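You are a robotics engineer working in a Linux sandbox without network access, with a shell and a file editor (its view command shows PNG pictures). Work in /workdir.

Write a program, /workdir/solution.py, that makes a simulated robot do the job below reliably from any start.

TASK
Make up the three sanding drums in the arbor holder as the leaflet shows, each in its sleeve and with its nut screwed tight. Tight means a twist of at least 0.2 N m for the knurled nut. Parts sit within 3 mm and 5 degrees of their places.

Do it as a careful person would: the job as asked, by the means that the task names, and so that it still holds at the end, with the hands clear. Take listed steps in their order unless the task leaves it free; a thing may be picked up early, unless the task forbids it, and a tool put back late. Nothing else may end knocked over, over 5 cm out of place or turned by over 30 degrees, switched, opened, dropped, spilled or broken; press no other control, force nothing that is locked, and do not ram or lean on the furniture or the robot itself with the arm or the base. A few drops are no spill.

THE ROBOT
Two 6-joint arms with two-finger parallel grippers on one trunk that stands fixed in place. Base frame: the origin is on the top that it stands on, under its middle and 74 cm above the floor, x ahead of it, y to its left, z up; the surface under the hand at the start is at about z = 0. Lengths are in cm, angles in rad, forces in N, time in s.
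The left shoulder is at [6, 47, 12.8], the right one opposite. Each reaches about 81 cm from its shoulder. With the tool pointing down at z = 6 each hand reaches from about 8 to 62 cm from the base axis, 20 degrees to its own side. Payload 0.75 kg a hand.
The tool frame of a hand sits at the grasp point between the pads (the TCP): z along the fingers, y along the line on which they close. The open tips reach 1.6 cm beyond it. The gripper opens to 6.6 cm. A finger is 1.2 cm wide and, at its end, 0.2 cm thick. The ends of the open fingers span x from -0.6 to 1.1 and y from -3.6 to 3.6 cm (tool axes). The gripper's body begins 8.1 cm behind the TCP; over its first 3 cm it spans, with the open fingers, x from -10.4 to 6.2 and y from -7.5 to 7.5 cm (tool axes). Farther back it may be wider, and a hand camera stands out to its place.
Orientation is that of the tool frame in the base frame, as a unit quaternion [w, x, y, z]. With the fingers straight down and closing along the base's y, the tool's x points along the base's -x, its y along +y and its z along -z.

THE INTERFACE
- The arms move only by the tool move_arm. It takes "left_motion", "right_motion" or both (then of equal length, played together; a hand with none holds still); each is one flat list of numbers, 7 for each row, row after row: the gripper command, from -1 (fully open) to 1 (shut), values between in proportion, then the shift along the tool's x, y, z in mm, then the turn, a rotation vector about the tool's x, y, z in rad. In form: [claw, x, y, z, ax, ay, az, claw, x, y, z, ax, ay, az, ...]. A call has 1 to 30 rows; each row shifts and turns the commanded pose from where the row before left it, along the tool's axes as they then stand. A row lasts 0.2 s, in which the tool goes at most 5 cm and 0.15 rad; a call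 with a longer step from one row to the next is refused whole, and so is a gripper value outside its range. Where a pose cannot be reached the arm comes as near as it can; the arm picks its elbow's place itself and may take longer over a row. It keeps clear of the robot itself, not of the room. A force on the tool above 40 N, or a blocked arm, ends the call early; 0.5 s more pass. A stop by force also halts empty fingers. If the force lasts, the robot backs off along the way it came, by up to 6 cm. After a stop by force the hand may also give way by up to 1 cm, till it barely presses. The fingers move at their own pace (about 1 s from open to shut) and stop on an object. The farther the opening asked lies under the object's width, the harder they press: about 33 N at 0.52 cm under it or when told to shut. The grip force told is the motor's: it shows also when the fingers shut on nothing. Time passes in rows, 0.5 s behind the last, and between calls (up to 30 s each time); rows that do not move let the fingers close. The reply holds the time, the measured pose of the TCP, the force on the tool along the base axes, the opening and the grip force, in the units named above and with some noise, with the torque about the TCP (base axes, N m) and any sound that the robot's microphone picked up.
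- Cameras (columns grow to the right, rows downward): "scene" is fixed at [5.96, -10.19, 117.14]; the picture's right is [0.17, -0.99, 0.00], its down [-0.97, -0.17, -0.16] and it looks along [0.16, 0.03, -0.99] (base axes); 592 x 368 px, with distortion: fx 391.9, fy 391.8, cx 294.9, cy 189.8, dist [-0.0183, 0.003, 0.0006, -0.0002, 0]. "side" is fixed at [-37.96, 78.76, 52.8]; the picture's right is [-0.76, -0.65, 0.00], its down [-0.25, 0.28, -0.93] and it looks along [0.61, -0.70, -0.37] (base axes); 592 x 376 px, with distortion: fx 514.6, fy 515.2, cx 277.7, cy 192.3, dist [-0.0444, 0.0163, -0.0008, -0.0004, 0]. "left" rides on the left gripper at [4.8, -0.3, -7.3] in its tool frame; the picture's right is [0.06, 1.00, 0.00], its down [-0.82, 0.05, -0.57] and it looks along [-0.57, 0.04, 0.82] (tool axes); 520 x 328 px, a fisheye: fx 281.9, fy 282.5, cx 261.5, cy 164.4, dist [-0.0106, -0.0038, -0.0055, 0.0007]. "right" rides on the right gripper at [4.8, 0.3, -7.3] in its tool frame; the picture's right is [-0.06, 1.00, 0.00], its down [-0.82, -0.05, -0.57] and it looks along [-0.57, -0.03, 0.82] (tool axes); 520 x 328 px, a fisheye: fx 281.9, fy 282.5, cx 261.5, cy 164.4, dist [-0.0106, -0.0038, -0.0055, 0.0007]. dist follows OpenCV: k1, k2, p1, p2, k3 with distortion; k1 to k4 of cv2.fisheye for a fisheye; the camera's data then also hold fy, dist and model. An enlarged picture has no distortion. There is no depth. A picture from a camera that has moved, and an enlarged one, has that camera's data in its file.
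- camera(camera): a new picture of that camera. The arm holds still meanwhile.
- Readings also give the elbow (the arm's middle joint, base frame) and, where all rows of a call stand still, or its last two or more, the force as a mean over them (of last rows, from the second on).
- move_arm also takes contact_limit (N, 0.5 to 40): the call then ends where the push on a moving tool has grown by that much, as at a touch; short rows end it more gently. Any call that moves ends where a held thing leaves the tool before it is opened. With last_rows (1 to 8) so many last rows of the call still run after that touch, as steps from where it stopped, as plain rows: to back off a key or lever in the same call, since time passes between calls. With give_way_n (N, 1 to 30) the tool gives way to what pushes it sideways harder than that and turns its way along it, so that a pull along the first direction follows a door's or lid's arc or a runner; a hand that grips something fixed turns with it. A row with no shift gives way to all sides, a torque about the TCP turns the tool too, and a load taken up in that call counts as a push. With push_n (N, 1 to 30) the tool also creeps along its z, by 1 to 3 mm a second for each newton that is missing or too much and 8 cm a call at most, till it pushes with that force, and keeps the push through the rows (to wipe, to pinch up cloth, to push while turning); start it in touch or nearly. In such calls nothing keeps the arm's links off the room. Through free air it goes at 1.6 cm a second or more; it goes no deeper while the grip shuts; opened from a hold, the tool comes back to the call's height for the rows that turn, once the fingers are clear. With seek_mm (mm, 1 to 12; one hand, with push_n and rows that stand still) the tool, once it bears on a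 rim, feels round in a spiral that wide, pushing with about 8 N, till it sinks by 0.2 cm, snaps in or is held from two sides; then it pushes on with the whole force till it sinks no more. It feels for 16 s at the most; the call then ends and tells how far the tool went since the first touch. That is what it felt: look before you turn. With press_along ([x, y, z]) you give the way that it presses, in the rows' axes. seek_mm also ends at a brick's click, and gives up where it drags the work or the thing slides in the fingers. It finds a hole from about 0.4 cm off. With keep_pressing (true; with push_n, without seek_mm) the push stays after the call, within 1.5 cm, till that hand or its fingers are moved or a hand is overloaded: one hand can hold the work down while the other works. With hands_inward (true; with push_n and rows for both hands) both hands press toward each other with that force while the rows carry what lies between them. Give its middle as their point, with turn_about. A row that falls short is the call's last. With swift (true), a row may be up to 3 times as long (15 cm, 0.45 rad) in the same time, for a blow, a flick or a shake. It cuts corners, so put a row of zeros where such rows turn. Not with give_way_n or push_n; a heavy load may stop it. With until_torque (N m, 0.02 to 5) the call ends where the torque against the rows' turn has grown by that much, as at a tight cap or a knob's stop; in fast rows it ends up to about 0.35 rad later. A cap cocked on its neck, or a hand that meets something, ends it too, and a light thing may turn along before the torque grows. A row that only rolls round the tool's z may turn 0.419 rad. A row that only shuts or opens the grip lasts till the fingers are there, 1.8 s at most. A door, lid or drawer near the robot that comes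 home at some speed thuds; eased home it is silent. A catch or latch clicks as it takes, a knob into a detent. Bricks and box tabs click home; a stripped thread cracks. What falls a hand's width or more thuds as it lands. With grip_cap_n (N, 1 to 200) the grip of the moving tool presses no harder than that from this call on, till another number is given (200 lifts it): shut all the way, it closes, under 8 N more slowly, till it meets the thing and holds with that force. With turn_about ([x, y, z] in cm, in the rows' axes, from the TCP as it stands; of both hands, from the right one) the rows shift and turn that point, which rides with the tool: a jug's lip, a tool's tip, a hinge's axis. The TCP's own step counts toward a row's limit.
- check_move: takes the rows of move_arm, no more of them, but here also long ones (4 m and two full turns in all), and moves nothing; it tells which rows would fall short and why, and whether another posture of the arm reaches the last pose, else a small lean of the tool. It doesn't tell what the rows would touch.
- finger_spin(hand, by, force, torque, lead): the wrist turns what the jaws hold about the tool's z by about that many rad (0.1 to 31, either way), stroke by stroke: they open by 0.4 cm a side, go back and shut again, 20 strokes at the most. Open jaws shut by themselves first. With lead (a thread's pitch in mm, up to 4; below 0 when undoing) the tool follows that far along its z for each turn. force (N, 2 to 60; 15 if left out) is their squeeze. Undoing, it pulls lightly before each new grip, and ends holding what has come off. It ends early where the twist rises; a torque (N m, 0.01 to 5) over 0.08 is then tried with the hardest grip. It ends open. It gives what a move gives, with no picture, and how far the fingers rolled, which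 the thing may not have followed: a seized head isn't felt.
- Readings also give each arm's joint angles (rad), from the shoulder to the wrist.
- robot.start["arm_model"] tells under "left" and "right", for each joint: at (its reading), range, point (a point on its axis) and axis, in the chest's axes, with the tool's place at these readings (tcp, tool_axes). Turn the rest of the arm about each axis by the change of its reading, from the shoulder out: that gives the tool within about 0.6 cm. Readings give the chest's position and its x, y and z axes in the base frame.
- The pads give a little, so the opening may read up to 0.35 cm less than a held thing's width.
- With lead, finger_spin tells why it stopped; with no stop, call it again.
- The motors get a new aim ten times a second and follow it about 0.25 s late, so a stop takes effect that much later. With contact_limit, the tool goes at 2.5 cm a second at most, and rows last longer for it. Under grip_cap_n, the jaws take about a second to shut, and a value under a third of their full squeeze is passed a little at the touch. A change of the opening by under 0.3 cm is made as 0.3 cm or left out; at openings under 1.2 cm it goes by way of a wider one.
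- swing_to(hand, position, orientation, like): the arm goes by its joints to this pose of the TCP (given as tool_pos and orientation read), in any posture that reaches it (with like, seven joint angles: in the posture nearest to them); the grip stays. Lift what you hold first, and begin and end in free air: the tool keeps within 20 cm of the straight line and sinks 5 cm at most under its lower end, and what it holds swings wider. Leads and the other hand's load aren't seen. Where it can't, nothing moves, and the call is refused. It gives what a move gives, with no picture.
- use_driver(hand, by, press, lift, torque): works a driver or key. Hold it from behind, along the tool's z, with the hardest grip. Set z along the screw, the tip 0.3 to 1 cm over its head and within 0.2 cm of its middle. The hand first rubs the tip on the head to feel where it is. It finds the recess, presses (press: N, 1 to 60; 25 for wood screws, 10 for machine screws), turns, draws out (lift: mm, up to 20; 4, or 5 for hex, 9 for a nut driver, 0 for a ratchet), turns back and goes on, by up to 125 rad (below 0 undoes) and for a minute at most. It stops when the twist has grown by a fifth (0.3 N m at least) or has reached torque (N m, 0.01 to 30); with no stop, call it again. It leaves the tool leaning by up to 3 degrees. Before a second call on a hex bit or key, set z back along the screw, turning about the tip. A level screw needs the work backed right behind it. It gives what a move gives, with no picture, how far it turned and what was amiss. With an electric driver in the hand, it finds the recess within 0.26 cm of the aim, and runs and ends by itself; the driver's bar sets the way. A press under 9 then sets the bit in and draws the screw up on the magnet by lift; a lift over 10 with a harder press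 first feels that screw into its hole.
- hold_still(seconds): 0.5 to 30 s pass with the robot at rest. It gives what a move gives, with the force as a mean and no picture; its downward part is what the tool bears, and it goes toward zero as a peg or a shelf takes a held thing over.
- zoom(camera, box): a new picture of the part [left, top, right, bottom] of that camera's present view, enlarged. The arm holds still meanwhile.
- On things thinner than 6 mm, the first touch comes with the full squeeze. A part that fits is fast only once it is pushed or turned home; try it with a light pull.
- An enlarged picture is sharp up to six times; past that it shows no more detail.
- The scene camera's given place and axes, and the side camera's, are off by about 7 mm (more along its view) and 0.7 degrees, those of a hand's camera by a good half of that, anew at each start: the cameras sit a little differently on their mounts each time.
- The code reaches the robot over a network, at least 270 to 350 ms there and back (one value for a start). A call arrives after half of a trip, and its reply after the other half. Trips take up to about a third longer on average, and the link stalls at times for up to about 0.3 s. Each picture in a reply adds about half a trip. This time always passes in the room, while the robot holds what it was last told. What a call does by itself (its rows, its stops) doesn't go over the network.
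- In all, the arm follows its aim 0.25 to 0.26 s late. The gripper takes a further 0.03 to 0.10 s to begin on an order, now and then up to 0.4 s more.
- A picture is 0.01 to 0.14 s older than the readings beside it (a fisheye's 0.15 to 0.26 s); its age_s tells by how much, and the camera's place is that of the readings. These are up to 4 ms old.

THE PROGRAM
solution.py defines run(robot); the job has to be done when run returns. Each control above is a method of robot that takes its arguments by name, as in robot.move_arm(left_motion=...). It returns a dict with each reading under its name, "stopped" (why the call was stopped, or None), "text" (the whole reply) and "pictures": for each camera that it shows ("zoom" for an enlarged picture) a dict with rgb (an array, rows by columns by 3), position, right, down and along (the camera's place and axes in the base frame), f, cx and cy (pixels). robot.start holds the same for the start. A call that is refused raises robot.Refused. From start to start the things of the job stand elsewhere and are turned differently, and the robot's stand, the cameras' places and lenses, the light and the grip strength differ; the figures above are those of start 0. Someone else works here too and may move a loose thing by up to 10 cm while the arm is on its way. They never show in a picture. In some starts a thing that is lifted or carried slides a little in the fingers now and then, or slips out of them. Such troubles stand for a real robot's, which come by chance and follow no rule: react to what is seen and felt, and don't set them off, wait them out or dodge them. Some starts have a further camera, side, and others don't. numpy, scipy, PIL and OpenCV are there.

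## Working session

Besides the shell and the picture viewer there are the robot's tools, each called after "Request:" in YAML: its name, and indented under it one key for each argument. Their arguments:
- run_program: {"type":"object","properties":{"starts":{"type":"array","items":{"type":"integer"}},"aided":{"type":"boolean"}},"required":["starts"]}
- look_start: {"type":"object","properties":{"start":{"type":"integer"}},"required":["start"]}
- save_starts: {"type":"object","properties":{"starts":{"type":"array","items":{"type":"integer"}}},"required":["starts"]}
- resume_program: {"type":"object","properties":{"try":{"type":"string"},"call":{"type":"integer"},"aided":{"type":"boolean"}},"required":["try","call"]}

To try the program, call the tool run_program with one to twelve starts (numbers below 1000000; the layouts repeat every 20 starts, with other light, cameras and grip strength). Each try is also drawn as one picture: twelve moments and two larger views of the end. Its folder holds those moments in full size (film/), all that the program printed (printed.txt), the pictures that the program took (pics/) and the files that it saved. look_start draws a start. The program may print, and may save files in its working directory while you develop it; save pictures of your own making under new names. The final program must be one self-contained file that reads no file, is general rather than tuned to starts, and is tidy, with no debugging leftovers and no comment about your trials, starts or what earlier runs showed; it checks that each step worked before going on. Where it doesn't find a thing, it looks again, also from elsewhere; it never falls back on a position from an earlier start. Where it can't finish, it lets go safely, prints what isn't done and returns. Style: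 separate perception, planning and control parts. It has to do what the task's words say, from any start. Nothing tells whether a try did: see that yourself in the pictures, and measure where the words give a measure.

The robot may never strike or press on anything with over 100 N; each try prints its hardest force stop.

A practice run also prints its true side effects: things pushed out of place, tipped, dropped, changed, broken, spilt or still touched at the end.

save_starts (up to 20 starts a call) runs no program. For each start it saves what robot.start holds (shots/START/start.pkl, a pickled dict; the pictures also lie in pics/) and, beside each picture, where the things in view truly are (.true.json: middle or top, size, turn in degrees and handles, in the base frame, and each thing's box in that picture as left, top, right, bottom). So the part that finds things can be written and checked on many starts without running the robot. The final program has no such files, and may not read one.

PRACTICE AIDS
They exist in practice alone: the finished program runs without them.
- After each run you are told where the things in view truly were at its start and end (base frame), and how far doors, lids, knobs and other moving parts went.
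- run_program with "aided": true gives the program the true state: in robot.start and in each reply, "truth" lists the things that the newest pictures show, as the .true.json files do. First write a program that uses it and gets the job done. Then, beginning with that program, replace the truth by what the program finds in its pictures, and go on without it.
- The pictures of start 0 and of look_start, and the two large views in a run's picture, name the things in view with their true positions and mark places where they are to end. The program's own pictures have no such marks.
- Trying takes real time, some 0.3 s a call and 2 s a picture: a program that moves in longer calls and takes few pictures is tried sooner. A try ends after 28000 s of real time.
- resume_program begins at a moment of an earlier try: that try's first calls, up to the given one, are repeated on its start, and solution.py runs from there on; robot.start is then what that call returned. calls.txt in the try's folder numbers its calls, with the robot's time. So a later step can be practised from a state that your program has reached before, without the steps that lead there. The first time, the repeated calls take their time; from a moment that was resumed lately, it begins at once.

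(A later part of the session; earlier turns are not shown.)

```bash
cd /workdir && cat src/f_plan.py
```

```text
# ======================================================================================
# Planning: grasps and ways
# ======================================================================================

@dataclass(frozen=True)
class Grip:
    """A way to hold a part."""
    height: float       # of the grasp point over the part's foot
    pad: tuple          # the grasp point in the tool frame
    pitch: float        # of the tool while the part is upright
    dislike: float = 0.0
    roll: float = 0.0   # about the axis of a lying part, away from what is beside it
    play: float = 0.9   # the room between the part and each open finger

    def tool(self, stance, yaw):
        """The tool's pose that holds a part which has this pose."""
        axes = hand_down(self.roll, self.pitch)
        return turned_to(stance, yaw) @ Pose(UP * self.height - axes @ self.pad, axes)

    def opening(self, part):
        return min(FULL_GAP, grasp_width(part) + 2 * self.play)

    def headroom(self, shape, stance):
        """How far the part's top is over the grasp point."""
        return stance.outer(shape.surface)[:, 2].max() - stance.outer(UP * self.height)[2]


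def grasp_width(part):
    return 2 * float(np.interp(0.6 * part.shape.height, part.shape.heights, part.shape.radii))


def ranked_grips(height, pad, pitches, lean=0.0, dislike=0.0, play=0.9):
    return tuple(Grip(height + lean * abs(math.sin(pitch)), pad, pitch, dislike + 0.25 * rank, play=play)
                 for rank, pitch in enumerate(pitches))


def barrel_grips(height):
    """Grips for a drum or a sleeve: round its upper half, or by its rim where there is little room."""
    return (ranked_grips(height, (0.28, 0, 0.5), (0.2, 0.35, 0.05, 0.5, 0.65, -0.15))
            + ranked_grips(4.3, (0.28, 0, 1.0), (0.05, 0.2, -0.15, 0.4, -0.35), dislike=1.5))


def turning_grips(shape):
    """Grips with the fingertips, at all pitches, for a part that has to be turned over."""
    return [Grip(shape.height / 2, (0.28, 0, 1.3), float(pitch)) for pitch in span(math.pi, math.pi / 60)[1:]]


def cramped_grips(shape):
    """Narrow grips, all along and round a fallen part, for one that lies close to something."""
    shares = (0.4, 0.55, 0.7, 0.85) if shape is ARBOR else (0.3, 0.5, 0.7)
    return [Grip(share * shape.height, (0.28, 0, 1.35), float(pitch), abs(roll), float(roll), 0.4)
            for share in shares for pitch in span(math.pi, math.pi / 10)[1:] for roll in span(0.6, 0.2)]


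UPRIGHT_GRIPS = {
    'arbor': ranked_grips(5.9, (0.28, 0, 0.5), (0.35, 0.5, 0.2, 0.65), play=1.0),
    'drum': barrel_grips(3.4),
    'sleeve': barrel_grips(3.2),
    'nut': ranked_grips(0.3, (0.25, 0, 1.6), (0.0, 0.2, 0.4, 0.6, -0.2, -0.4, 0.8, -0.6), 0.55, play=0.8),
}
SCREWING_GRIP = UPRIGHT_GRIPS['nut'][0]
GRIP_FORCES = {'arbor': 40, 'drum': 10, 'sleeve': 6, 'nut': 20}
YAW_OFFSETS = sorted(span(2.6, 0.26), key=abs)
GRIPPER_BODY = np.concatenate([block_points(*block) for block in GRIPPER_BLOCKS])
FINE_FINGER = np.array([[np.interp(-z, -FINGER[:, 0], column) for column in FINGER.T]
                        for z in np.linspace(FINGER[0, 0], FINGER[-1, 0], 12)])


class Planner:
    """Finds poses and ways for one arm that keep clear of what is on the bench."""

    def __init__(self, calibration, bench):
        self.calibration, self.linkage, self.bench = calibration, calibration.linkage, bench

    @property
    def base(self):
        return self.calibration.foot(self.calibration.values).outer(self.linkage.shoulder * (1, 1, 0))

    def bearing(self, point):
        x, y, _ = point - self.base
        return math.atan2(y, x)

    def joints(self, tool):
        """The joints for a tool pose, or None if it needs an awkward posture."""
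        q = self.calibration.joints(tool)
        if q is None:
            return None
        low, high = self.linkage.limits.T
        handy = 0.45 < q[2] < 2.75 and abs(q[3]) < 1.3 and q[4] > 0.4 and q[1] > -0.95
        return q if handy and np.all((q > low + 0.1) & (q < high - 0.1)) else None

    def room(self, tool, gap, without=(), load=None):
        """The least distance of the hand and its load from anything, beyond a safety margin.

        Within the margin it is the share of the margin that is used up, down to -1 at a touch.
        """
        fingers = np.concatenate([finger_points(gap, side, FINE_FINGER) for side in (-1, 1)])
        local = np.concatenate([fingers, GRIPPER_BODY] + ([] if load is None else [load]))
        margins = np.interp(-local[:, 2], (0, 8), (0.3, 1.2))
        points = tool.outer(local)
        spare = points[:, 2] + 0.22 - margins
        spare = np.maximum(spare, 5 * spare)
        for shape, pose in self.bench.solids(without) + [(ARM_BASE, Pose(self.base))]:
            if shape.distance(pose.inner(tool.p)) < 30:
                spare = np.minimum(spare, shape.distance(pose.inner(points)) - margins)
        return np.where(spare < 0, spare / margins, spare).min()

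    def cost(self, tool, rise, gap, without):
        """How awkward it is to come straight down to a pose from this far above; None if it can't be."""
        if tool.R[2, 2] > -0.45:
            return None
        postures = [self.joints(tool.raised(height)) for height in (0, rise)]
        if any(q is None for q in postures):
            return None
        room = min(self.room(tool.raised(height), gap, without) for height in np.linspace(0, rise, 3))
        if room < -0.55:
            return None
        stretch = max(0.0, 0.9 - postures[1][2]) + max(0.0, postures[0][2] - 2.4)
        return 1.5 * max(0.0, 1.0 - room) + 8 * max(0.0, -room) + 1.5 * stretch + 0.5 * abs(postures[0][3])

    def yaw_offsets(self, stance):
        """The turns from the arm's bearing at which a part can be held; across its axis, if it lies."""
        x, y, z = stance.R[:, 2]
        heading = math.atan2(y, x) - self.bearing(stance.p)
        return YAW_OFFSETS if abs(z) > 0.7 else sorted((wrap(heading), wrap(heading + math.pi)), key=abs)

    def approaches(self, part, stance, grip, rise, without, leeway=0.0):
        """The (cost, yaw) at which the part can be held at a pose, the best first.

        With a leeway, the hand must be free to turn so far to either side.
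        """
        found, stance = [], stance.raised(max(0.0, -stance.outer(part.shape.surface)[:, 2].min()))
        for offset in self.yaw_offsets(stance):
            if found and 0.3 * abs(offset) > min(found)[0] + 0.3:
                break
            yaw = self.bearing(stance.p) + offset
            costs = [self.cost(grip.tool(stance, yaw + turn), rise, grip.opening(part), without)
                     for turn in {-leeway, 0.0, leeway}]
            if None not in costs:
                found.append((np.mean(costs) + 0.3 * abs(offset), yaw))
        return sorted(found)

    def pickups(self, part, grip, stance):
        return self.approaches(part, stance, grip, grip.headroom(part.shape, stance) + 3.0, [part])

    def placings(self, part, grip, berth):
        if not berth.size:
            return self.pickups(part, replace(grip, roll=0.0), berth.pose)
        if part.kind == 'nut' and grip is not SCREWING_GRIP:
            return []
        return self.approaches(part, berth.pose, grip, berth.depth + 1.2,
                               [part, *self.bench.stack(berth.size).values()], 0.55 if part.kind == 'arbor' else 0.0)

    def lifted(self, q, height):
        """The joints with the tool at least so high, drawn in as far as that needs."""
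        tool = self.calibration.tool(q)
        inward = -rot_z(self.bearing(tool.p))[:, 0]
        for back in range(0, 16, 2):
            raised = self.joints(tool.raised(max(0.0, height - tool.p[2])).shifted(inward * back))
            if raised is not None:
                return raised
        return q

    def folded(self, bearing, reach=27):
        """The joints with the hand high and drawn in, fingers down, at a bearing from the shoulder."""
        place = self.linkage.shoulder + rot_z(bearing) @ (reach, 0, 12)
        return self.linkage.joints(Pose(place, hand_down(bearing)))

    def way(self, start, goal, gap, without=(), load=None):
        """Joint waypoints from start to goal: the lowest way that keeps a good distance, or None."""
        def room(q):
            return self.room(self.calibration.tool(q), gap, without, load)

        def shortfall(waypoints):
            """How much closer to things the way comes than it should; without end if it is unsafe."""
            worst, least = 0.0, math.inf
            for a, b in zip([start, *waypoints], waypoints):
                for q in np.linspace(a, b, int(np.abs((b - a) * (50, 50, 45, 22, 22, 10)).max() / 1.5) + 2):
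                    place, spare = self.calibration.tool(q).p, room(q)
                    wanted = min(2.0, *(r - 0.3 + 0.2 * np.linalg.norm(place - p) for p, r in ends))
                    worst, least = max(worst, wanted - spare), min(least, spare)
            return worst if least > min(-0.3, *(r - 0.4 for _, r in ends)) else math.inf

        ends = [(self.calibration.tool(q).p, room(q)) for q in (start, goal)]
        levels = (16, 19, 22) if self.bench.missing() else (10, 13, 16, 19, 22)
        ways = [[self.lifted(start, z), self.lifted(goal, z), goal] for z in levels]
        detours = [[self.folded(start[0]), self.folded(goal[0])]]
        detours += [[self.folded((start[0] + goal[0]) / 2 + turn, reach)]
                    for turn in (0, 0.3, -0.3, 0.6, -0.6) for reach in (27, 36, 45)]
        ways += [[self.lifted(start, z), *detour, self.lifted(goal, z), goal] for z in (20, 14) for detour in detours]
        shortfalls = []
        for waypoints in ways:
            shortfalls.append(shortfall(waypoints))
            if shortfalls[-1] <= 0:
                break
        trace('   way', len(shortfalls), min(shortfalls))
        return ways[int(np.argmin(shortfalls))] if min(shortfalls) < math.inf else None

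    def viewpoint(self, target, yaw, pitch, distance):
        """The tool's pose that has the target in the clear part of its camera's view."""
        axes = hand_down(yaw, pitch)
        return Pose(target - axes @ (self.calibration.mount.p + distance * np.array([-0.34, 0, 0.94])), axes)

    def lookouts(self, target, count):
        """Postures that show a place from well above: the steepest first, then from sides far apart."""
        views, chosen = [], []
        for offset, pitch, distance in itertools.product(span(1.4, 0.35), (-0.3, 0.0, 0.3), (22, 26)):
            tool = self.viewpoint(target, self.bearing(target) + offset, pitch, distance)
            q, eye = self.joints(tool), tool.outer(self.calibration.mount.p)
            if q is not None and self.room(tool, FULL_GAP) > 2.5:
                hidden = self.bench.clearance(np.linspace(target, eye, 30)[3:]).min() < 0.5
                views.append((unit(eye - target), 0.05 * abs(offset) + 0.5 * hidden, q))

        def merit(view):
            sight, flaw, _ = view
            return min((np.linalg.norm(sight - other[0]) for other in chosen), default=sight[2]) - flaw

        while views and len(chosen) < count:
            chosen.append(max(views, key=merit))
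        return [q for _, _, q in chosen]

    def calibration_views(self):
        """Postures that show the holder from many sides, the plainest first."""
        views = []
        for offset, pitch, y, distance in itertools.product((0, 0.6, -0.6, 1.3, -1.3), (0.2, -0.15, 0.55),
                                                            (0, 6, -6), (26, 21)):
            target = self.bench.holder.outer((0, y, HOLDER_TOP))
            tool = self.viewpoint(target, self.bearing(target) + offset, pitch, distance)
            q = self.joints(tool)
            if q is not None and self.room(tool, FULL_GAP) > 3.0:
                views.append(q)
        return views


@dataclass
class Errand:
    """One carry of a part by one arm to a berth, where the hand will have a yaw."""
    cost: float
    side: str
    part: Part
    grip: Grip
    berth: Berth
    yaw: float


def cheapest(errands):
    return min(filter(None, errands), key=lambda errand: errand.cost, default=None)


def takings(planners, part, stance, grips):
    """The (cost, side, grip) with which the part can be taken from a pose; dearer where that went wrong."""
    ways, mishaps = [], part.mishaps if stance is part.pose else []
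    for side, grip in itertools.product(planners, grips):
        pickups = planners[side].pickups(part, grip, stance)
        if pickups:
            ways.append((pickups[0][0] + grip.dislike + 0.6 * mishaps.count((side, grip)), side, grip))
    return ways


def errand_to(planners, part, ways, berth):
    """The best carry to a berth that begins in one of these ways, or None."""
    errands = []
    for cost, side, grip in ways:
        placings = planners[side].placings(part, grip, berth)
        if placings:
            errands.append(Errand(cost + placings[0][0], side, part, grip, berth, placings[0][1]))
    return cheapest(errands)


def free_spots(bench, part):
    """Places between the arms where a part can stand well apart from all else, the roomiest first."""
    spots = np.array([(x, y, 0.0) for x in range(10, 50, 3) for y in range(-30, 31, 3)])
    room = bench.clearance(spots + UP, [part])
    merit = np.minimum(room, 8) - 0.15 * np.abs(spots[:, 1]) - 0.1 * spots[:, 0]
    return [spots[k] for k in np.argsort(-merit) if room[k] > part.shape.radius + 2.5]


def relay(planners, part, ways, berths, onward):
    """A carry to one of the berths, from which onward() knows the next carry; or None."""
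    errands = []
    for berth in berths if ways else ():
        errand = errand_to(planners, part, ways, berth)
        sequel = errand and onward(berth.pose)
        if sequel:
            errands.append(replace(errand, cost=errand.cost + sequel.cost + 2.5))
        if len(errands) >= 4:
            break
    return cheapest(errands)


def fitting_errand(planners, bench, part, size):
    """The next carry of an upright part towards its seat: straight there, or first to a handier spot."""
    grips, berth = UPRIGHT_GRIPS[part.kind], bench.berth(part.kind, size)

    def direct(stance):
        return errand_to(planners, part, takings(planners, part, stance, grips), berth)

    errand = direct(part.pose)
    if part.kind == 'arbor' or (errand and errand.cost < 3.0):
        return errand
    spots = [Berth(Pose(spot)) for spot in free_spots(bench, part)]
    return cheapest((errand, relay(planners, part, takings(planners, part, part.pose, grips), spots, direct)))


def righting_errand(planners, bench, part):
    """The next carry of a fallen part: to stand it up, or first to lay it where that can be done."""
    grips, spots = turning_grips(part.shape), free_spots(bench, part)[:60:4]
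    upright = bench.free_slots(part) if part.kind == 'arbor' else [Berth(Pose(spot)) for spot in spots]
    lying = [Berth(flat_pose(*spot, k * math.pi / 4) @ part.shape.lying()) for spot in spots for k in range(8)]

    def stand_up(stance):
        ways = takings(planners, part, stance, grips)
        return cheapest(errand_to(planners, part, ways, berth) for berth in upright)

    def lay_down(stance):
        return relay(planners, part, takings(planners, part, stance, grips), lying, stand_up)

    def bring_out(stance):
        ways = sorted(takings(planners, part, stance, cramped_grips(part.shape)), key=lambda way: way[0])[:30]
        inverted = [Berth(Pose(spot) @ part.shape.resting(math.pi)) for spot in spots if part.kind != 'arbor']
        return cheapest(errand_to(planners, part, ways, berth) for berth in lying[:16] + inverted[:2])

    return stand_up(part.pose) or lay_down(part.pose) or bring_out(part.pose)


def choose_errand(planners, bench, kind):
    """The next carry of this kind of part: the easiest for the set that is hardest to serve; fallen parts last."""
    loose = [part for part in bench.parts if part.kind == kind and not part.fitted]
    options = [cheapest(fitting_errand(planners, bench, part, size)
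                        for part in loose if part.size in ('', size) and not part.fallen)
               for size in bench.lacking(kind)]
    errand = (max(filter(None, options), key=lambda errand: (bool(errand.berth.size), errand.cost), default=None)
              or cheapest(righting_errand(planners, bench, part) for part in loose if part.fallen))
    if errand is None:
        raise Impasse(f'the arms have no way to take the {loose[0]}')
    return errand


def search_order(bench, places):
    """Places to look at, 2 cm over the table: the nearest to where a part was lost first, none twice."""
    lost = np.array([place for part in bench.missing() for place in part.last_places] or [bench.mast.p])
    targets = []
    for place in sorted(places, key=lambda place: np.linalg.norm((lost - place)[:, :2], axis=1).min()):
        target = np.array([*place[:2], 2.0])
        if (bench.furniture[LEAFLET].inner(target)[0] < 4
                and all(np.linalg.norm(target - other) > 2 for other in targets)):
            targets.append(target)
    return targets


def likely_places(bench, changes):
    """Where the missing parts will be: where the table has changed, where they last were, or in a berth."""
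    last = [place for part in bench.missing() for place in part.last_places]
    berths = [berth.pose.p for part in bench.missing() if part.last_places for berth in bench.berths(part)]
    return search_order(bench, changes)[:5] + search_order(bench, last + berths)


def all_places(bench):
    return search_order(bench, [np.array([x, y, 0.0]) for x in range(2, 60, 11) for y in range(-48, 49, 12)])
```

```bash
cd /workdir && cat src/b_shapes.py | sed -n 1,400p
```

```text
# ======================================================================================
# Shapes of the things
# ======================================================================================

ANY_EDGE, WOOD_EDGE, HOLE_EDGE = range(3)


@dataclass
class Outline:
    """Sample points on the edges of a shape, with the way along and out of each edge."""
    points: np.ndarray
    along: np.ndarray
    outward: np.ndarray
    cue: np.ndarray

    def __getitem__(self, keep):
        return Outline(self.points[keep], self.along[keep], self.outward[keep], self.cue[keep])


def join(outlines):
    return Outline(*(np.concatenate([getattr(outline, name) for outline in outlines])
                     for name in ('points', 'along', 'outward', 'cue')))


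def line_edge(start, end, outward, spacing, cue=ANY_EDGE, trim=0.0):
    start, end = np.array(start, float), np.array(end, float)
    count = max(2, int(np.linalg.norm(end - start) / spacing))
    share = trim + (1 - 2 * trim) * (np.arange(count) + 0.5) / count
    return Outline(start + share[:, None] * (end - start), np.tile(unit(end - start), (count, 1)),
                   np.tile(np.array(outward, float), (count, 1)), np.full(count, cue))


def ring_edge(radius, height, spacing, cue=ANY_EDGE):
    count = max(16, int(2 * math.pi * radius / spacing))
    angle = np.arange(count) * 2 * math.pi / count
    out = np.c_[np.cos(angle), np.sin(angle), np.zeros(count)]
    return Outline(out * radius + UP * height, np.cross(UP, out), out, np.full(count, cue))


def hexagon(apothem, height, turn=0.0):
    """Corners of a hexagon; unturned, a corner lies on the x axis."""
    angle = turn + np.arange(7) * math.pi / 3
    radius = apothem / math.cos(math.pi / 6)
    return np.c_[radius * np.cos(angle), radius * np.sin(angle), np.full(7, height)]


class Block:
    """A wooden block, perhaps with hexagonal holes in its top."""

    def __init__(self, low, high, holes=(), apothem=0.0):
        self.low, self.high = np.array(low, float), np.array(high, float)
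        self.holes, self.apothem = holes, apothem
        self.spacing = 0.25
        self.hides = Hull(np.array(list(itertools.product(*zip(low, high))))).hides

    def outline(self, eye):
        edges = []
        for axis, sides in itertools.product(range(3), itertools.product((0, 1), repeat=2)):
            start, outward, facing = self.low.copy(), np.zeros(3), []
            for other, side in zip([k for k in range(3) if k != axis], sides):
                start[other] = (self.low, self.high)[side][other]
                outward[other] = 2 * side - 1
                facing.append((eye[other] - start[other]) * outward[other] > 0)
            if facing[0] != facing[1]:
                end = start.copy()
                end[axis] = self.high[axis]
                edges.append(line_edge(start, end, outward, self.spacing, WOOD_EDGE))
        for y in self.holes:
            corners = hexagon(self.apothem, 0.0)
            for a, b in zip(corners[:-1], corners[1:]):
                centre = np.array([0, y, self.high[2]])
                edges.append(line_edge(centre + a, centre + b, a + b, 0.2, HOLE_EDGE, 0.15))
        return join(edges)

    def distance(self, points):
        beyond = np.maximum(self.low - points, points - self.high)
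        return np.linalg.norm(np.maximum(beyond, 0), axis=-1) + np.minimum(beyond.max(-1), 0)


class Turned:
    """A solid of revolution about z, with its foot at z = 0.

    profile: (height, radius) from the foot up; bore: the radius of a hole through it;
    rings: the (height, radius) of edges that show; under: of those that show from below alone;
    walls: (from, to, radius) of outlines that show; roughness: how wavy its edges are.
    """

    def __init__(self, profile, bore=-1.0, rings=(), under=(), walls=(), spacing=0.1, roughness=0.0):
        self.heights, self.radii = np.array(profile, float).T
        self.bore, self.rings, self.under, self.walls = bore, rings, under, walls
        self.spacing, self.roughness = spacing, roughness
        self.height, self.radius = self.heights[-1], self.radii.max()
        self.middle = UP * self.height / 2
        self.surface = np.array([rot_z(k * math.pi / 4) @ (r, 0, z) for k in range(8) for z, r in profile])

    def resting(self, tilt):
        """The pose in which it rests on z = 0 at a tilt, with its middle over the origin."""
        pose = Pose(R=rot_y(tilt)) @ Pose(-self.middle)
        return pose.raised(-pose.outer(self.surface)[:, 2].min())

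    def lying(self):
        return min((self.resting(math.pi / 2 + slope) for slope in span(0.15, 0.005)),
                   key=lambda pose: pose.outer(self.middle)[2])

    def outline(self, eye):
        rings = [*self.rings, *(ring for ring in self.under if eye[2] < ring[0])]
        outline = join([ring_edge(radius, height, self.spacing) for height, radius in rings] + self.straight_edges(eye))
        return outline[~self.hides(eye, outline.points)]

    def straight_edges(self, eye):
        edges, bearing, away = [], math.atan2(eye[1], eye[0]), math.hypot(eye[0], eye[1])
        for (low, high, radius), side in itertools.product(self.walls, (-1, 1)):
            if away > radius * 1.05:
                out = rot_z(bearing + side * math.acos(radius / away))[:, 0]
                edges.append(line_edge(out * radius + UP * low, out * radius + UP * high, out,
                                       self.spacing))
        return edges

    def hides(self, eye, points, margin=-0.02):
        """Which of the points lie behind the solid, seen from the eye."""
        way = unit(eye - points)
        middle = np.maximum(np.sum((self.middle - points) * way, axis=1), 0)
        extent = math.hypot(self.height / 2, self.radius) + max(0.3, margin)
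        near = np.linalg.norm(points + middle[:, None] * way - self.middle, axis=1) < extent + margin
        if near.any():
            first, last = np.maximum(middle[near, None] - extent, 0.05), middle[near, None] + extent
            travel = first + np.linspace(0, 1, 90) ** 1.5 * (last - first)
            probes = points[near, None] + travel[..., None] * way[near, None]
            z, r = probes[..., 2], np.hypot(probes[..., 0], probes[..., 1])
            near[near.copy()] = np.any((z > -margin) & (z < self.height + margin) & (r > self.bore - margin)
                                       & (r < np.interp(z, self.heights, self.radii) + margin), axis=1)
        return near

    def distance(self, points):
        radial = np.hypot(points[..., 0], points[..., 1]) - self.radius
        axial = np.maximum(-points[..., 2], points[..., 2] - self.height)
        return (np.hypot(np.maximum(radial, 0), np.maximum(axial, 0))
                + np.minimum(np.maximum(radial, axial), 0))


@dataclass
class Ball:
    centre: tuple
    radius: float

    def distance(self, points):
        return np.linalg.norm(points - self.centre, axis=-1) - self.radius


class Squashed:
    """A soft turned part, pressed oval along its y to this share of its width."""

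    def __init__(self, shape, share):
        self.shape, self.height, self.roughness = shape, shape.height, shape.roughness
        self.scale = np.array([1.0, share, 1.0])

    def outline(self, eye):
        outline = self.shape.outline(eye / self.scale)
        outline.points *= self.scale
        outline.along *= self.scale
        return outline


class Shank:
    """The hexagonal foot of an arbor, which alone shows how the arbor is turned."""

    @staticmethod
    def outline(eye):
        corners, edges = hexagon(SHANK_APOTHEM, SHANK_BEVEL), []
        normals = unit((corners[:-1] + corners[1:]) * (1, 1, 0))
        facing = normals @ eye > SHANK_APOTHEM
        for k, corner in enumerate(corners[:-1]):
            if facing[k] or facing[k - 1]:
                edges.append(line_edge(corner, corner + UP * (SHANK - SHANK_BEVEL), corner * (1, 1, 0), 0.06))
            if facing[k]:
                edges.append(line_edge(corner, corners[k + 1], normals[k], 0.025, trim=0.1))
        outline = join(edges)
        return outline[~ARBOR.hides(eye, outline.points, 0.03)]


class Hull:
    """The convex hull of some points."""

    def __init__(self, points):
        faces = ConvexHull(points).equations
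        self.normals, self.offsets = faces[:, :3], faces[:, 3]

    def hides(self, eye, points, margin):
        start = points @ self.normals.T + self.offsets - margin
        change = (eye - points) @ self.normals.T
        crossing = -start / np.where(np.abs(change) < 1e-9, 1e-9, change)
        entry = np.where(change < 0, crossing, 0).max(axis=1)
        return np.maximum(entry, 0) < np.where(change >= 0, crossing, 1).min(axis=1)


KINDS = ('arbor', 'drum', 'sleeve', 'nut')
SIZES = ('small', 'medium', 'large')
HOLDER_TOP = 3.16
HOLES = dict(zip(SIZES, (9.5, 0.0, -9.5)))
HOLDER = Block((-5.1, -14, 0.06), (3.9, 14, HOLDER_TOP), tuple(HOLES.values()), 0.522)
LUGS = Block((-1.8, -16.2, 0), (0.6, 16.2, 0.4))
RACK = Block((-1.8, -8, 0), (1.8, 8, 2.8))
RACK_SLOTS = [Pose((0, y, 0.4)) for y in (5.5, 0.0, -5.5)]
LEAFLET = Block((0, -21, 0), (8, 21, 29.8))
LEAFLET_LEAN = 0.47

SHANK, SHANK_APOTHEM, SHANK_BEVEL = 2.4, 0.5, 0.2
COLLAR_TOP, ARBOR_HEIGHT, SHAFT_RADIUS = 2.7, 9.2, 0.4
DRUM_HEIGHT, FLANGE, SLEEVE_HEIGHT, NUT_HEIGHT = 5.3, 0.2, 5.0, 1.4
DRUM_RADII = dict(zip(SIZES, (1.25, 1.9, 2.5)))


def drum_shape(radius):
    flange, shoulder, top, bore = radius + 0.245, DRUM_HEIGHT - 0.3, radius - 0.2, 0.44
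    return Turned([(0, flange), (FLANGE, flange), (FLANGE, radius), (shoulder, radius), (DRUM_HEIGHT, top)], bore,
                  [(FLANGE, flange), (FLANGE, radius), (shoulder, radius), (DRUM_HEIGHT, top), (DRUM_HEIGHT, bore)],
                  [(0, flange), (0, bore)], [(FLANGE, shoulder, radius)], 0.1)


def sleeve_shape(radius):
    inner, outer = radius + 0.04, radius + 0.247
    return Turned([(0, outer), (SLEEVE_HEIGHT, outer)], inner,
                  [(0, outer), (SLEEVE_HEIGHT, outer), (SLEEVE_HEIGHT, inner)],
                  [(0, inner)], [(0, SLEEVE_HEIGHT, outer)], 0.12)


ARBOR = Turned([(0, 0.4), (SHANK_BEVEL, 0.48), (SHANK, 0.48), (SHANK, 1.1), (2.66, 1.1), (2.66, SHAFT_RADIUS),
                (8.92, SHAFT_RADIUS), (9.04, 0.31), (ARBOR_HEIGHT, 0.3)], -1.0,
               [(2.67, 1.095), (COLLAR_TOP, SHAFT_RADIUS), (7.757, SHAFT_RADIUS), (ARBOR_HEIGHT, 0.3)],
               [(SHANK, 1.095)], [(COLLAR_TOP, 8.9, SHAFT_RADIUS)], 0.05)
DRUMS = {size: drum_shape(radius) for size, radius in DRUM_RADII.items()}
SLEEVES = {size: sleeve_shape(radius) for size, radius in DRUM_RADII.items()}
NUT = Turned([(0, 0.95), (0.4, 0.95), (0.4, 1.3), (1.33, 1.3), (NUT_HEIGHT, 1.23)], 0.435,
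             [(0, 0.95), (0.4, 1.31), (NUT_HEIGHT, 1.23), (NUT_HEIGHT, 0.435)],
             [(0, 0.435), (0.4, 0.95)], [(0.4, 1.3, 1.31)], 0.07, 0.08)
CORES = {SLEEVES[size]: DRUMS[size] for size in SIZES}

# How far a part goes in or on, from where it meets what takes it; a nut, till it rests on its thread.
LEAD_IN = {'arbor': SHANK, 'drum': ARBOR_HEIGHT - COLLAR_TOP, 'sleeve': DRUM_HEIGHT - FLANGE, 'nut': 0.48}
THREAD_START, THREAD_LEAD = 0.72, 0.125
SEAT_PLAY, TABLE_PLAY = 0.25, 0.7     # how far over its place a part may seem to be when it is down

MAST = (Turned([(0, 5.2), (5, 5.2)]), Turned([(0, 4.2), (70, 4.2)]))
ARM_BASE = Ball(UP * 5.5, 12.2)     # the robot keeps its hand out of this, round the arm's foot

# The gripper in its tool frame.  A finger, by sections: z, x from, x to, inner face, outer face.
FULL_GAP, FINGERTIPS = 6.6, (0.28, 0, 1.2)
FINGER = np.array([(1.6, -0.2, 0.8, 0, 0.2), (0, -0.5, 1.1, 0.08, 0.9), (-1.5, -0.8, 1.5, 0.16, 1.6),
                   (-4, -1.6, 2.3, 0.35, 2.8), (-6.4, -2.6, 2.6, 0.8, 2.8), (-8.1, -2.6, 2.6, 0.8, 2.8)])
GRIPPER_BLOCKS = [((-2.6, -7.5, -11.5), (2.6, 7.5, -8.1)), ((-10.4, -2.8, -15.5), (-2.6, 2.8, -9)),
                  ((2.6, -1.6, -10.5), (6.2, 1.6, -7)), ((-3.5, -3.5, -23), (3.5, 3.5, -11.5))]


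def finger_points(gap, side, sections=FINGER):
    return np.array([(x, side * (gap / 2 + y), z) for z, x0, x1, y0, y1 in sections
                     for x in (x0, x1) for y in (y0, y1)])


def block_points(low, high, spacing=1.8):
    """Points all over the faces of a box."""
    ticks = [np.linspace(a, b, int((b - a) / spacing) + 2) for a, b in zip(low, high)]
    points = np.stack(np.meshgrid(*ticks), axis=-1).reshape(-1, 3)
    return points[np.any(np.isclose(points, low) | np.isclose(points, high), axis=1)]


@dataclass(eq=False)
class Part:
    """A part of the sets; the pose is that of the middle of its foot, or None while it is missing."""
    kind: str
    size: str
    shape: Turned
    pose: Pose = None
    fitted: bool = False
    tight: bool = False
    last_places: tuple = ()
    mishaps: list = field(default_factory=list)

    def __str__(self):
        return f'{self.size} {self.kind}'.strip()

    @property
    def fallen(self):
        return self.pose is not None and self.pose.tilt > 0.5

    def lose(self, *places):
        self.pose, self.last_places, self.fitted = None, places, False
        if self.kind in ('arbor', 'nut'):
            self.size = ''


@dataclass
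class Berth:
    """A place for a part: its pose there, how deep it goes in or on, and the set that it then belongs to."""
    pose: Pose
    depth: float = 0.0
    size: str = ''

    def height_of(self, pose):
        return pose.p[2] - self.pose.p[2]

    def has(self, pose):
        """Whether a part at this pose is in the berth."""
        return np.linalg.norm(self.pose.inner(pose.p)[:2]) < 0.5 and -1.0 < self.height_of(pose) < SEAT_PLAY + 0.1


class Bench:
    """What is known to stand on the table."""

    def __init__(self):
        self.furniture, self.mast, self.slots = {}, Pose(), []
        self.parts = [part for size in SIZES for part in (
            Part('arbor', '', ARBOR), Part('drum', size, DRUMS[size]),
            Part('sleeve', size, SLEEVES[size]), Part('nut', '', NUT))]

    @property
    def holder(self):
        return self.furniture[HOLDER]

    def furnish(self, holder, rack, leaflet):
        """Takes in the furniture; the arbors are expected in the rack."""
        self.furniture = {HOLDER: holder, LUGS: holder, RACK: rack, LEAFLET: leaflet}
        self.slots = [Berth(rack @ slot, SHANK) for slot in RACK_SLOTS]
        for arbor, slot in zip([part for part in self.parts if part.kind == 'arbor'], self.slots):
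            arbor.pose = slot.pose

    def note(self, part, pose):
        """Takes in where a part was seen; one that is on its seat is fitted."""
        for berth in self.berths(part):
            if berth.has(pose) and berth.size:
                part.size, part.fitted, part.mishaps = berth.size, True, []
            elif berth.has(pose):
                berth.pose = Pose(pose.p)
        part.pose = pose

    def missing(self):
        return [part for part in self.parts if part.pose is None]

    def blocks(self):
        return [(block, self.furniture[block]) for block in (HOLDER, RACK)]

    def solids(self, without=()):
        return (list(self.furniture.items()) + [(shape, self.mast) for shape in MAST]
                + [(part.shape, part.pose) for part in self.parts if part.pose and part not in without])

    def clearance(self, points, without=()):
        """How far points are from all that stands on the table."""
        return np.min([shape.distance(pose.inner(points)) for shape, pose in self.solids(without)], axis=0)

    def levels(self, place):
        """About how high a part may rest near a place: on the table, on a block, or on top of a set."""
        blocks = [2.6 for block, pose in self.blocks() if block.distance(pose.inner(place)) < 6]
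        tops = [part.pose.p[2] + DRUM_HEIGHT for part in self.parts
                if part.fitted and part.kind == 'drum' and np.linalg.norm((part.pose.p - place)[:2]) < 3]
        return [0.5, *blocks[:1], *tops]

    def depth_of(self, part):
        """How far a part must be lifted to come out of, or off, what it stands in or on."""
        heights = np.arange(0, 9, 0.1)
        return heights[np.argmax(self.clearance(part.pose.p + heights[:, None] * UP, [part]) > 0)]

    def stack(self, size):
        return {part.kind: part for part in self.parts if part.fitted and part.size == size}

    def lacking(self, kind):
        """The sizes whose sets still lack this kind of part."""
        return [size for size in SIZES if kind not in self.stack(size)]

    def seat(self, kind, size):
        """Where a part of the set of this size belongs."""
        if kind == 'arbor':
            return self.holder @ Pose((0, HOLES[size], HOLDER_TOP - SHANK))
        height = {'drum': 0.0, 'sleeve': FLANGE, 'nut': DRUM_HEIGHT}[kind]
        return self.stack(size)['arbor'].pose @ Pose(UP * (COLLAR_TOP + height))

    def berth(self, kind, size):
        return Berth(self.seat(kind, size).raised(THREAD_START if kind == 'nut' else 0.0), LEAD_IN[kind], size)

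    def free_slots(self, part):
        return [slot for slot in self.slots
                if part.kind == 'arbor' and self.clearance(slot.pose.p + UP * 6, [part]) > 1]

    def berths(self, part):
        """All places off the table that are ready for a part."""
        return self.free_slots(part) + [self.berth(part.kind, size) for size in SIZES if part.size in ('', size)
                                        and len(self.stack(size)) == KINDS.index(part.kind)]
```

```bash
cd /workdir && cat src/a_base.py; cat src/d_arm.py; cat dev/harness.py; cat dev/replay.py
```

```text
"""Makes up three sanding drums in the arbor holder: arbors, drums, sleeves, nuts.

Lengths are in cm and angles in rad.  The world frame is the base frame as the scene camera
sees it; each arm is calibrated against the holder, which is screwed to the table.
"""
import itertools
import math
from collections import Counter
from contextlib import suppress
from dataclasses import dataclass, field, replace

import cv2
import numpy as np
from scipy.optimize import least_squares
from scipy.spatial import ConvexHull
from scipy.spatial.transform import Rotation

# ======================================================================================
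# Geometry
# ======================================================================================

UP = np.array([0.0, 0.0, 1.0])
SIDES = ('left', 'right')


def rot_x(angle):
    c, s = math.cos(angle), math.sin(angle)
    return np.array([[1, 0, 0], [0, c, -s], [0, s, c]])


def rot_y(angle):
    c, s = math.cos(angle), math.sin(angle)
    return np.array([[c, 0, s], [0, 1, 0], [-s, 0, c]])


def rot_z(angle):
    c, s = math.cos(angle), math.sin(angle)
    return np.array([[c, -s, 0], [s, c, 0], [0, 0, 1]])


def from_rotvec(vector):
    return cv2.Rodrigues(np.array(vector, float))[0]


def to_rotvec(matrix):
    return Rotation.from_matrix(matrix).as_rotvec()


def unit(vectors):
    return vectors / (np.linalg.norm(vectors, axis=-1, keepdims=True) + 1e-12)


def wrap(angle, period=2 * math.pi):
    return (angle + period / 2) % period - period / 2


def span(half_width, step):
    """Evenly spaced values from -half_width to half_width, zero among them."""
    count = int(round(half_width / step))
    return np.arange(-count, count + 1) * step


class Pose:
    """A rigid transform: position p and axes R."""

    def __init__(self, p=(0, 0, 0), R=None):
        self.p = np.array(p, float)
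        self.R = np.eye(3) if R is None else R

    def __matmul__(self, other):
        return Pose(self.p + self.R @ other.p, self.R @ other.R)

    def inverse(self):
        return Pose(-self.p @ self.R, self.R.T)

    def outer(self, points):
        """Points of this frame, given in the parent frame."""
        return np.asarray(points, float) @ self.R.T + self.p

    def inner(self, points):
        """Points of the parent frame, given in this frame."""
        return (np.asarray(points, float) - self.p) @ self.R

    def shifted(self, shift):
        return Pose(self.p + shift, self.R)

    def raised(self, height):
        return self.shifted(UP * height)

    def nudged(self, step):
        """Moved by a shift and a rotation vector, both along its own axes."""
        return self @ Pose(step[:3], from_rotvec(step[3:]))

    def step_to(self, other):
        """The nudge that leads to another pose."""
        return np.r_[self.inner(other.p), to_rotvec(self.R.T @ other.R)]

    def towards(self, other, share):
        return self.nudged(self.step_to(other) * share)

    @property
    def yaw(self):
        return math.atan2(-self.R[0, 1], self.R[1, 1])

    @property
    def tilt(self):
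        return math.acos(min(1.0, max(-1.0, self.R[2, 2])))


class Trouble(Exception):
    """A step did not work out."""


class Impasse(Exception):
    """The job can't go on."""


def flat_pose(x, y, z=0.0, yaw=0.0):
    return Pose((x, y, z), rot_z(yaw))


def turned_to(pose, yaw):
    """The same place and axis, turned about that axis till its y lies as that of a level frame at this yaw."""
    axis = pose.R[:, 2]
    x = unit(np.cross(rot_z(yaw)[:, 1], axis))
    return Pose(pose.p, np.array([x, np.cross(axis, x), axis]).T)


def hand_down(yaw, pitch=0.0):
    """Tool axes with the fingers down; a pitch leans the fingers away from the camera's side."""
    return rot_z(yaw) @ np.diag([-1.0, 1.0, -1.0]) @ rot_y(-pitch)


# ======================================================================================
# Perception: where an arm and its camera truly are
# ======================================================================================

class Linkage:
    """The kinematics of one arm as its motors read it, with six joint angles."""

    MOVING = [0, 1, 3, 4, 5, 6]
    FLANGE = np.array([[0.0, 0, 1], [0, 1, 0], [-1, 0, 0]])

    def __init__(self, start, side):
        model = start['arm_model'][side]
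        points, axes = np.array(model['point']), np.array(model['axis'])
        at = np.array(model['at'])[self.MOVING]
        mirror = np.sign(axes[0, 2])
        self.signs = np.array([mirror, 1, 1, mirror, 1, mirror])
        self.limits = np.sort(np.array(model['range'])[self.MOVING] * self.signs[:, None], axis=1)
        self.shoulder = points[1] + np.array(start['chest position'])
        self.upper_arm = (points[3] - points[1]) @ (rot_z(at[0] * mirror) @ rot_y(at[1]))
        self.forearm = np.linalg.norm(points[5] - points[3])
        self.hand = np.linalg.norm(np.array(model['tcp']) - points[5])
        self.upper_length = np.linalg.norm(self.upper_arm)
        self.crank = math.atan2(self.upper_arm[0], self.upper_arm[2])

    def elbow(self, q):
        return self.shoulder + rot_z(q[0]) @ rot_y(q[1]) @ self.upper_arm

    def tool(self, q):
        forearm = rot_z(q[0]) @ rot_y(q[1] + q[2] - math.pi / 2)
        axes = forearm @ rot_x(q[3]) @ rot_y(q[4]) @ rot_x(q[5]) @ self.FLANGE
        return Pose(self.elbow(q) + forearm[:, 0] * self.forearm + axes[:, 2] * self.hand, axes)

    def joints(self, tool):
        """The elbow-up joint angles of a tool pose, or None out of reach."""
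        wrist = tool.p - tool.R[:, 2] * self.hand - self.shoulder
        out, far, upper = math.hypot(wrist[0], wrist[1]), np.linalg.norm(wrist), self.upper_length
        if not 5 < far < upper + self.forearm:
            return None
        lean = (math.atan2(out, wrist[2])
                - math.acos((upper ** 2 + far ** 2 - self.forearm ** 2) / (2 * upper * far)))
        waist, lift = math.atan2(wrist[1], wrist[0]), lean - self.crank
        bend = math.atan2(out - upper * math.sin(lean), wrist[2] - upper * math.cos(lean)) - lift
        m = (rot_z(waist) @ rot_y(lift + bend - math.pi / 2)).T @ tool.R @ self.FLANGE.T
        return np.array([waist, lift, bend, math.atan2(m[1, 0], -m[2, 0]),
                         math.acos(min(1.0, max(-1.0, m[0, 0]))), math.atan2(m[0, 1], m[0, 2])])

    def jacobian(self, q, point=(0, 0, 0)):
        """How a point that rides with the tool moves with each joint."""
        here = self.tool(q).outer(point)
        return np.array([self.tool(q + k * 1e-5).outer(point) - here for k in np.eye(6)]).T * 1e5

    def read(self, angles, position):
        """Joint angles from a reading, sharpened by the more finely read tool position."""
        q = np.array(angles)[self.MOVING] * self.signs
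        slope = self.jacobian(q)
        return q + slope.T @ np.linalg.solve(slope @ slope.T + 150 * np.eye(3),
                                             np.array(position) - self.tool(q).p)


class Calibration:
    """The true poses of a tool and its camera, from the joint readings.

    The unknowns are the pose of the arm's foot, the joints' zero errors, the sag of the links
    and the seat of the camera.  They are fitted to all views of the holder so far.
    """

    FOOT, ZEROS, SEAT, SAG = slice(0, 6), slice(6, 12), slice(12, 18), slice(18, 21)
    SPREAD = np.r_[2.0, 2.0, 0.5, 0.005, 0.005, 0.03, 0.001, 0.02, 0.02, 0.06, 0.06, 0.06,
                   0.5, 0.5, 0.5, 0.008, 0.008, 0.008, 0.01, 0.01, 0.01]
    SCATTER = np.diag(np.r_[[0.012] * 3, [0.0005] * 3] ** 2)

    def __init__(self, linkage, mount):
        self.linkage, self.mount = linkage, mount
        self.values = np.zeros(len(self.SPREAD))
        self.covariance = np.diag(self.SPREAD ** 2)
        self.views = []

    def joint_errors(self, q, values):
        upper, fore = math.sin(q[1] + self.linkage.crank), math.sin(q[1] + q[2])
        hand = math.sin(q[1] + q[2] + q[4])
        sag = values[self.SAG]
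        return values[self.ZEROS] + [0, sag[0] * (upper - 0.5), sag[1] * (fore - 1), 0, sag[2] * hand, 0]

    def foot(self, values):
        shoulder = Pose(self.linkage.shoulder)
        return shoulder.nudged(values[self.FOOT]) @ shoulder.inverse()

    def tool(self, q, values=None):
        values = self.values if values is None else values
        return self.foot(values) @ self.linkage.tool(q + self.joint_errors(q, values))

    def seat(self, values=None):
        """The camera's pose in the tool frame."""
        return self.mount.nudged((self.values if values is None else values)[self.SEAT])

    def camera(self, q, values=None):
        return self.tool(q, values) @ self.seat(values)

    def joints(self, tool):
        """The readings at which the tool truly has this pose, or None out of reach."""
        true = self.linkage.joints(self.foot(self.values).inverse() @ tool)
        if true is None:
            return None
        return true - self.joint_errors(true - self.values[self.ZEROS], self.values)

    def joints_of(self, picture):
        return self.linkage.joints(picture.given @ self.mount.inverse())

    def spread_of(self, q, thing):
        """The covariance of where a thing that stands at a known pose seems to be."""
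        seen = self.camera(q).inverse() @ thing
        slope = np.array([thing.step_to(self.camera(q, self.values + k * 1e-5) @ seen)
                          for k in np.eye(len(self.values))]).T * 1e5
        return slope @ self.covariance @ slope.T

    def add_view(self, q, holder, fit):
        """Takes in a fit of the holder, made with the camera's pose as known so far."""
        information = fit.information + 0.01 * np.eye(6)
        seen = self.camera(q).inverse() @ fit.pose
        lever = self.lever(seen)
        covariance = np.linalg.inv(information) + lever @ self.SCATTER @ lever.T
        variances, directions = np.linalg.eigh(covariance)
        whiten = (directions / np.sqrt(np.maximum(variances, 1e-9))).T
        self.views.append((q, seen, holder, whiten, np.linalg.solve(information, fit.gradient)))
        self.refit()

    @staticmethod
    def lever(seen):
        """How a nudge of the camera shows as a nudge of a thing that it sees."""
        return np.array([seen.step_to(Pose().nudged(k * 1e-5) @ seen) for k in np.eye(6)]).T * 1e5

    def misses(self, values):
        each = [whiten @ (seen.step_to(self.camera(q, values).inverse() @ holder) + offset)
                for q, seen, holder, whiten, offset in self.views]
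        return np.concatenate([*each, values / self.SPREAD])

    def refit(self):
        result = least_squares(self.misses, self.values, x_scale=self.SPREAD, loss='soft_l1',
                               f_scale=3.0, max_nfev=5)
        self.values = result.x
        self.covariance = np.linalg.inv(result.jac.T @ result.jac + np.diag(0.1 / self.SPREAD ** 2))


# ---- dev harness ----
import pickle as _pickle, traceback as _tb, time as _time
from PIL import Image as _Image
np.set_printoptions(precision=2,suppress=True,linewidth=190)
class _Dev: out=None; log=[]; robot=None; clock=0; truth={}; n=0; views=[]
def _fmt(a):
    if isinstance(a,(float,np.floating)): return '%.3f'%a
    if isinstance(a,Pose): return '<%s tilt %.1f yaw %.0f>'%(a.p,math.degrees(min(a.tilt,math.pi-a.tilt)),math.degrees(a.yaw))
    return str(a)
def trace(*a):
    print('[%d %.0fs]'%(len(_Dev.log),_Dev.clock),*map(_fmt,a),file=_Dev.out,flush=True)
def draw(name,pic,items):
    if globals().get('RESUME') and len(_Dev.log)<RESUME[1]: return
    im=np.clip(pic.colours,0,255).astype(np.uint8)
    for shape,pose in items:
        o=visible_outline(pic,shape,pose)
        if not len(o.cue): continue
        e,n,f=match_edges(pic,pose,o,2); px=pic.project(pose.outer(o.points)); f&=np.linalg.norm(e-px,axis=1)<1.0
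        for p,k in zip(px,f):
            x,y=np.round(p).astype(int); im[y:y+2,x:x+2]=(0,255,0) if k else (255,0,0)
    _Dev.n+=1; tp=lambda P:(P.p.copy(),P.R.copy())
    call,cam=_Dev.lastpic
    _Dev.views.append(dict(name=name,call=call,cam=cam,pose=tp(pic.pose),tool=tp(pic.tool) if hasattr(pic,'tool') else None,items=[(s.__dict__.get('height'),s.__dict__.get('radius'),tp(p)) for s,p in items],gaps=dict(_Dev.gaps)))
    _Image.fromarray(im).save('v%03d_%03d_%s.jpg'%(len(_Dev.log),_Dev.n,name.replace(' ','_')),quality=90)
class _Logged:
    def __init__(s,robot):
        _Logged.last=s; s._r=robot; s.start=robot.start; s.Refused=robot.Refused; s._old=[]
        if globals().get('RESUME'):
            import glob
            d,n=RESUME; d='/workdir/runs/'+d; s.start,log=_pickle.load(open(d+'/log.pkl','rb')); s._old=log[:n]
            fs=sorted((f for f in glob.glob(d+'/pics/*.png') if not f.split('/')[-1].startswith('000_')),key=lambda f:int(f.split('/')[-1].split('_')[0]))
            fresh=[p for e in log for p in e[3].get('pictures',{}).values() if 'file' not in p]
            for p,f in zip(fresh,fs[len(fs)-len(fresh):]): p['file']=f
    def _answer(s,name,kw):
        k=len(_Dev.log)
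        if k>=len(s._old): return getattr(s._r,name)(**kw)
        assert s._old[k][0]==name,('replay differs at',k,name,s._old[k][0])
        r=dict(s._old[k][3])
        if 'refused' in r: raise s.Refused(r['refused'])
        r['pictures']={c:dict(p,rgb=np.array(_Image.open(p['file']).convert('RGB'))) for c,p in r.get('pictures',{}).items()}
        return r
    def __getattr__(s,name):
        def call(**kw):
            try: r=s._answer(name,kw)
            except s.Refused as e:
                trace('REFUSED',name,e); _Dev.log.append((name,None,kw,{'refused':str(e)})); raise
            slim=dict(r); slim['pictures']={k:{a:b for a,b in p.items() if a!='rgb'} for k,p in r.get('pictures',{}).items()}
            _Dev.log.append((name,None,kw,slim)); _Dev.clock=r.get('clock',_Dev.clock)
            if r.get('pictures'): _Dev.lastpic=(len(_Dev.log),list(r['pictures'])[0]); _Dev.lastcam=kw.get('camera')
            if 'left_finger_gap' in r: _Dev.gaps={h:r[h+'_finger_gap'] for h in SIDES}
            if r.get('truth'): _Dev.truth=r['truth']
            if r.get('stopped'): trace('STOPPED',name,r['stopped'][:200])
            return r
        return call
_run=run
def run(robot):
    _Dev.out=open('out.txt','w'); _Dev.log=[]; t=_time.time()
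    logged=_Logged(robot)
    try: _run(logged)
    except Exception: trace(_tb.format_exc()); print(_tb.format_exc()[-120:])
    finally:
        trace('END real',_time.time()-t,'cpu',_time.process_time()); _pickle.dump((logged.start,_Dev.log),open('log.pkl','wb')); _pickle.dump(_Dev.views,open('views.pkl','wb'))
"""replay.py RUN N [extra.py]: runs src offline against a logged run for N calls"""
import sys,os,subprocess,glob,tempfile
run,n=sys.argv[1],int(sys.argv[2])
text='\n'.join(open(f).read() for f in sorted(glob.glob('/workdir/'+os.environ.get('SRC','src')+'/*.py')))
text+="\nRESUME=(%r,%d)\n"%(run,n)
for f in sys.argv[3:]: text+='\n'+open(f).read()
text+='\n'+open('/workdir/dev/harness.py').read()
W='/tmp/replay/'+run; os.makedirs(W,exist_ok=True); os.chdir(W); open('prog.py','w').write(text)
sys.path.insert(0,W); import prog
class Fake:
    start=None
    class Refused(Exception): pass
    def __getattr__(s,k): raise SystemError('live call '+k)
prog.run(Fake())
```

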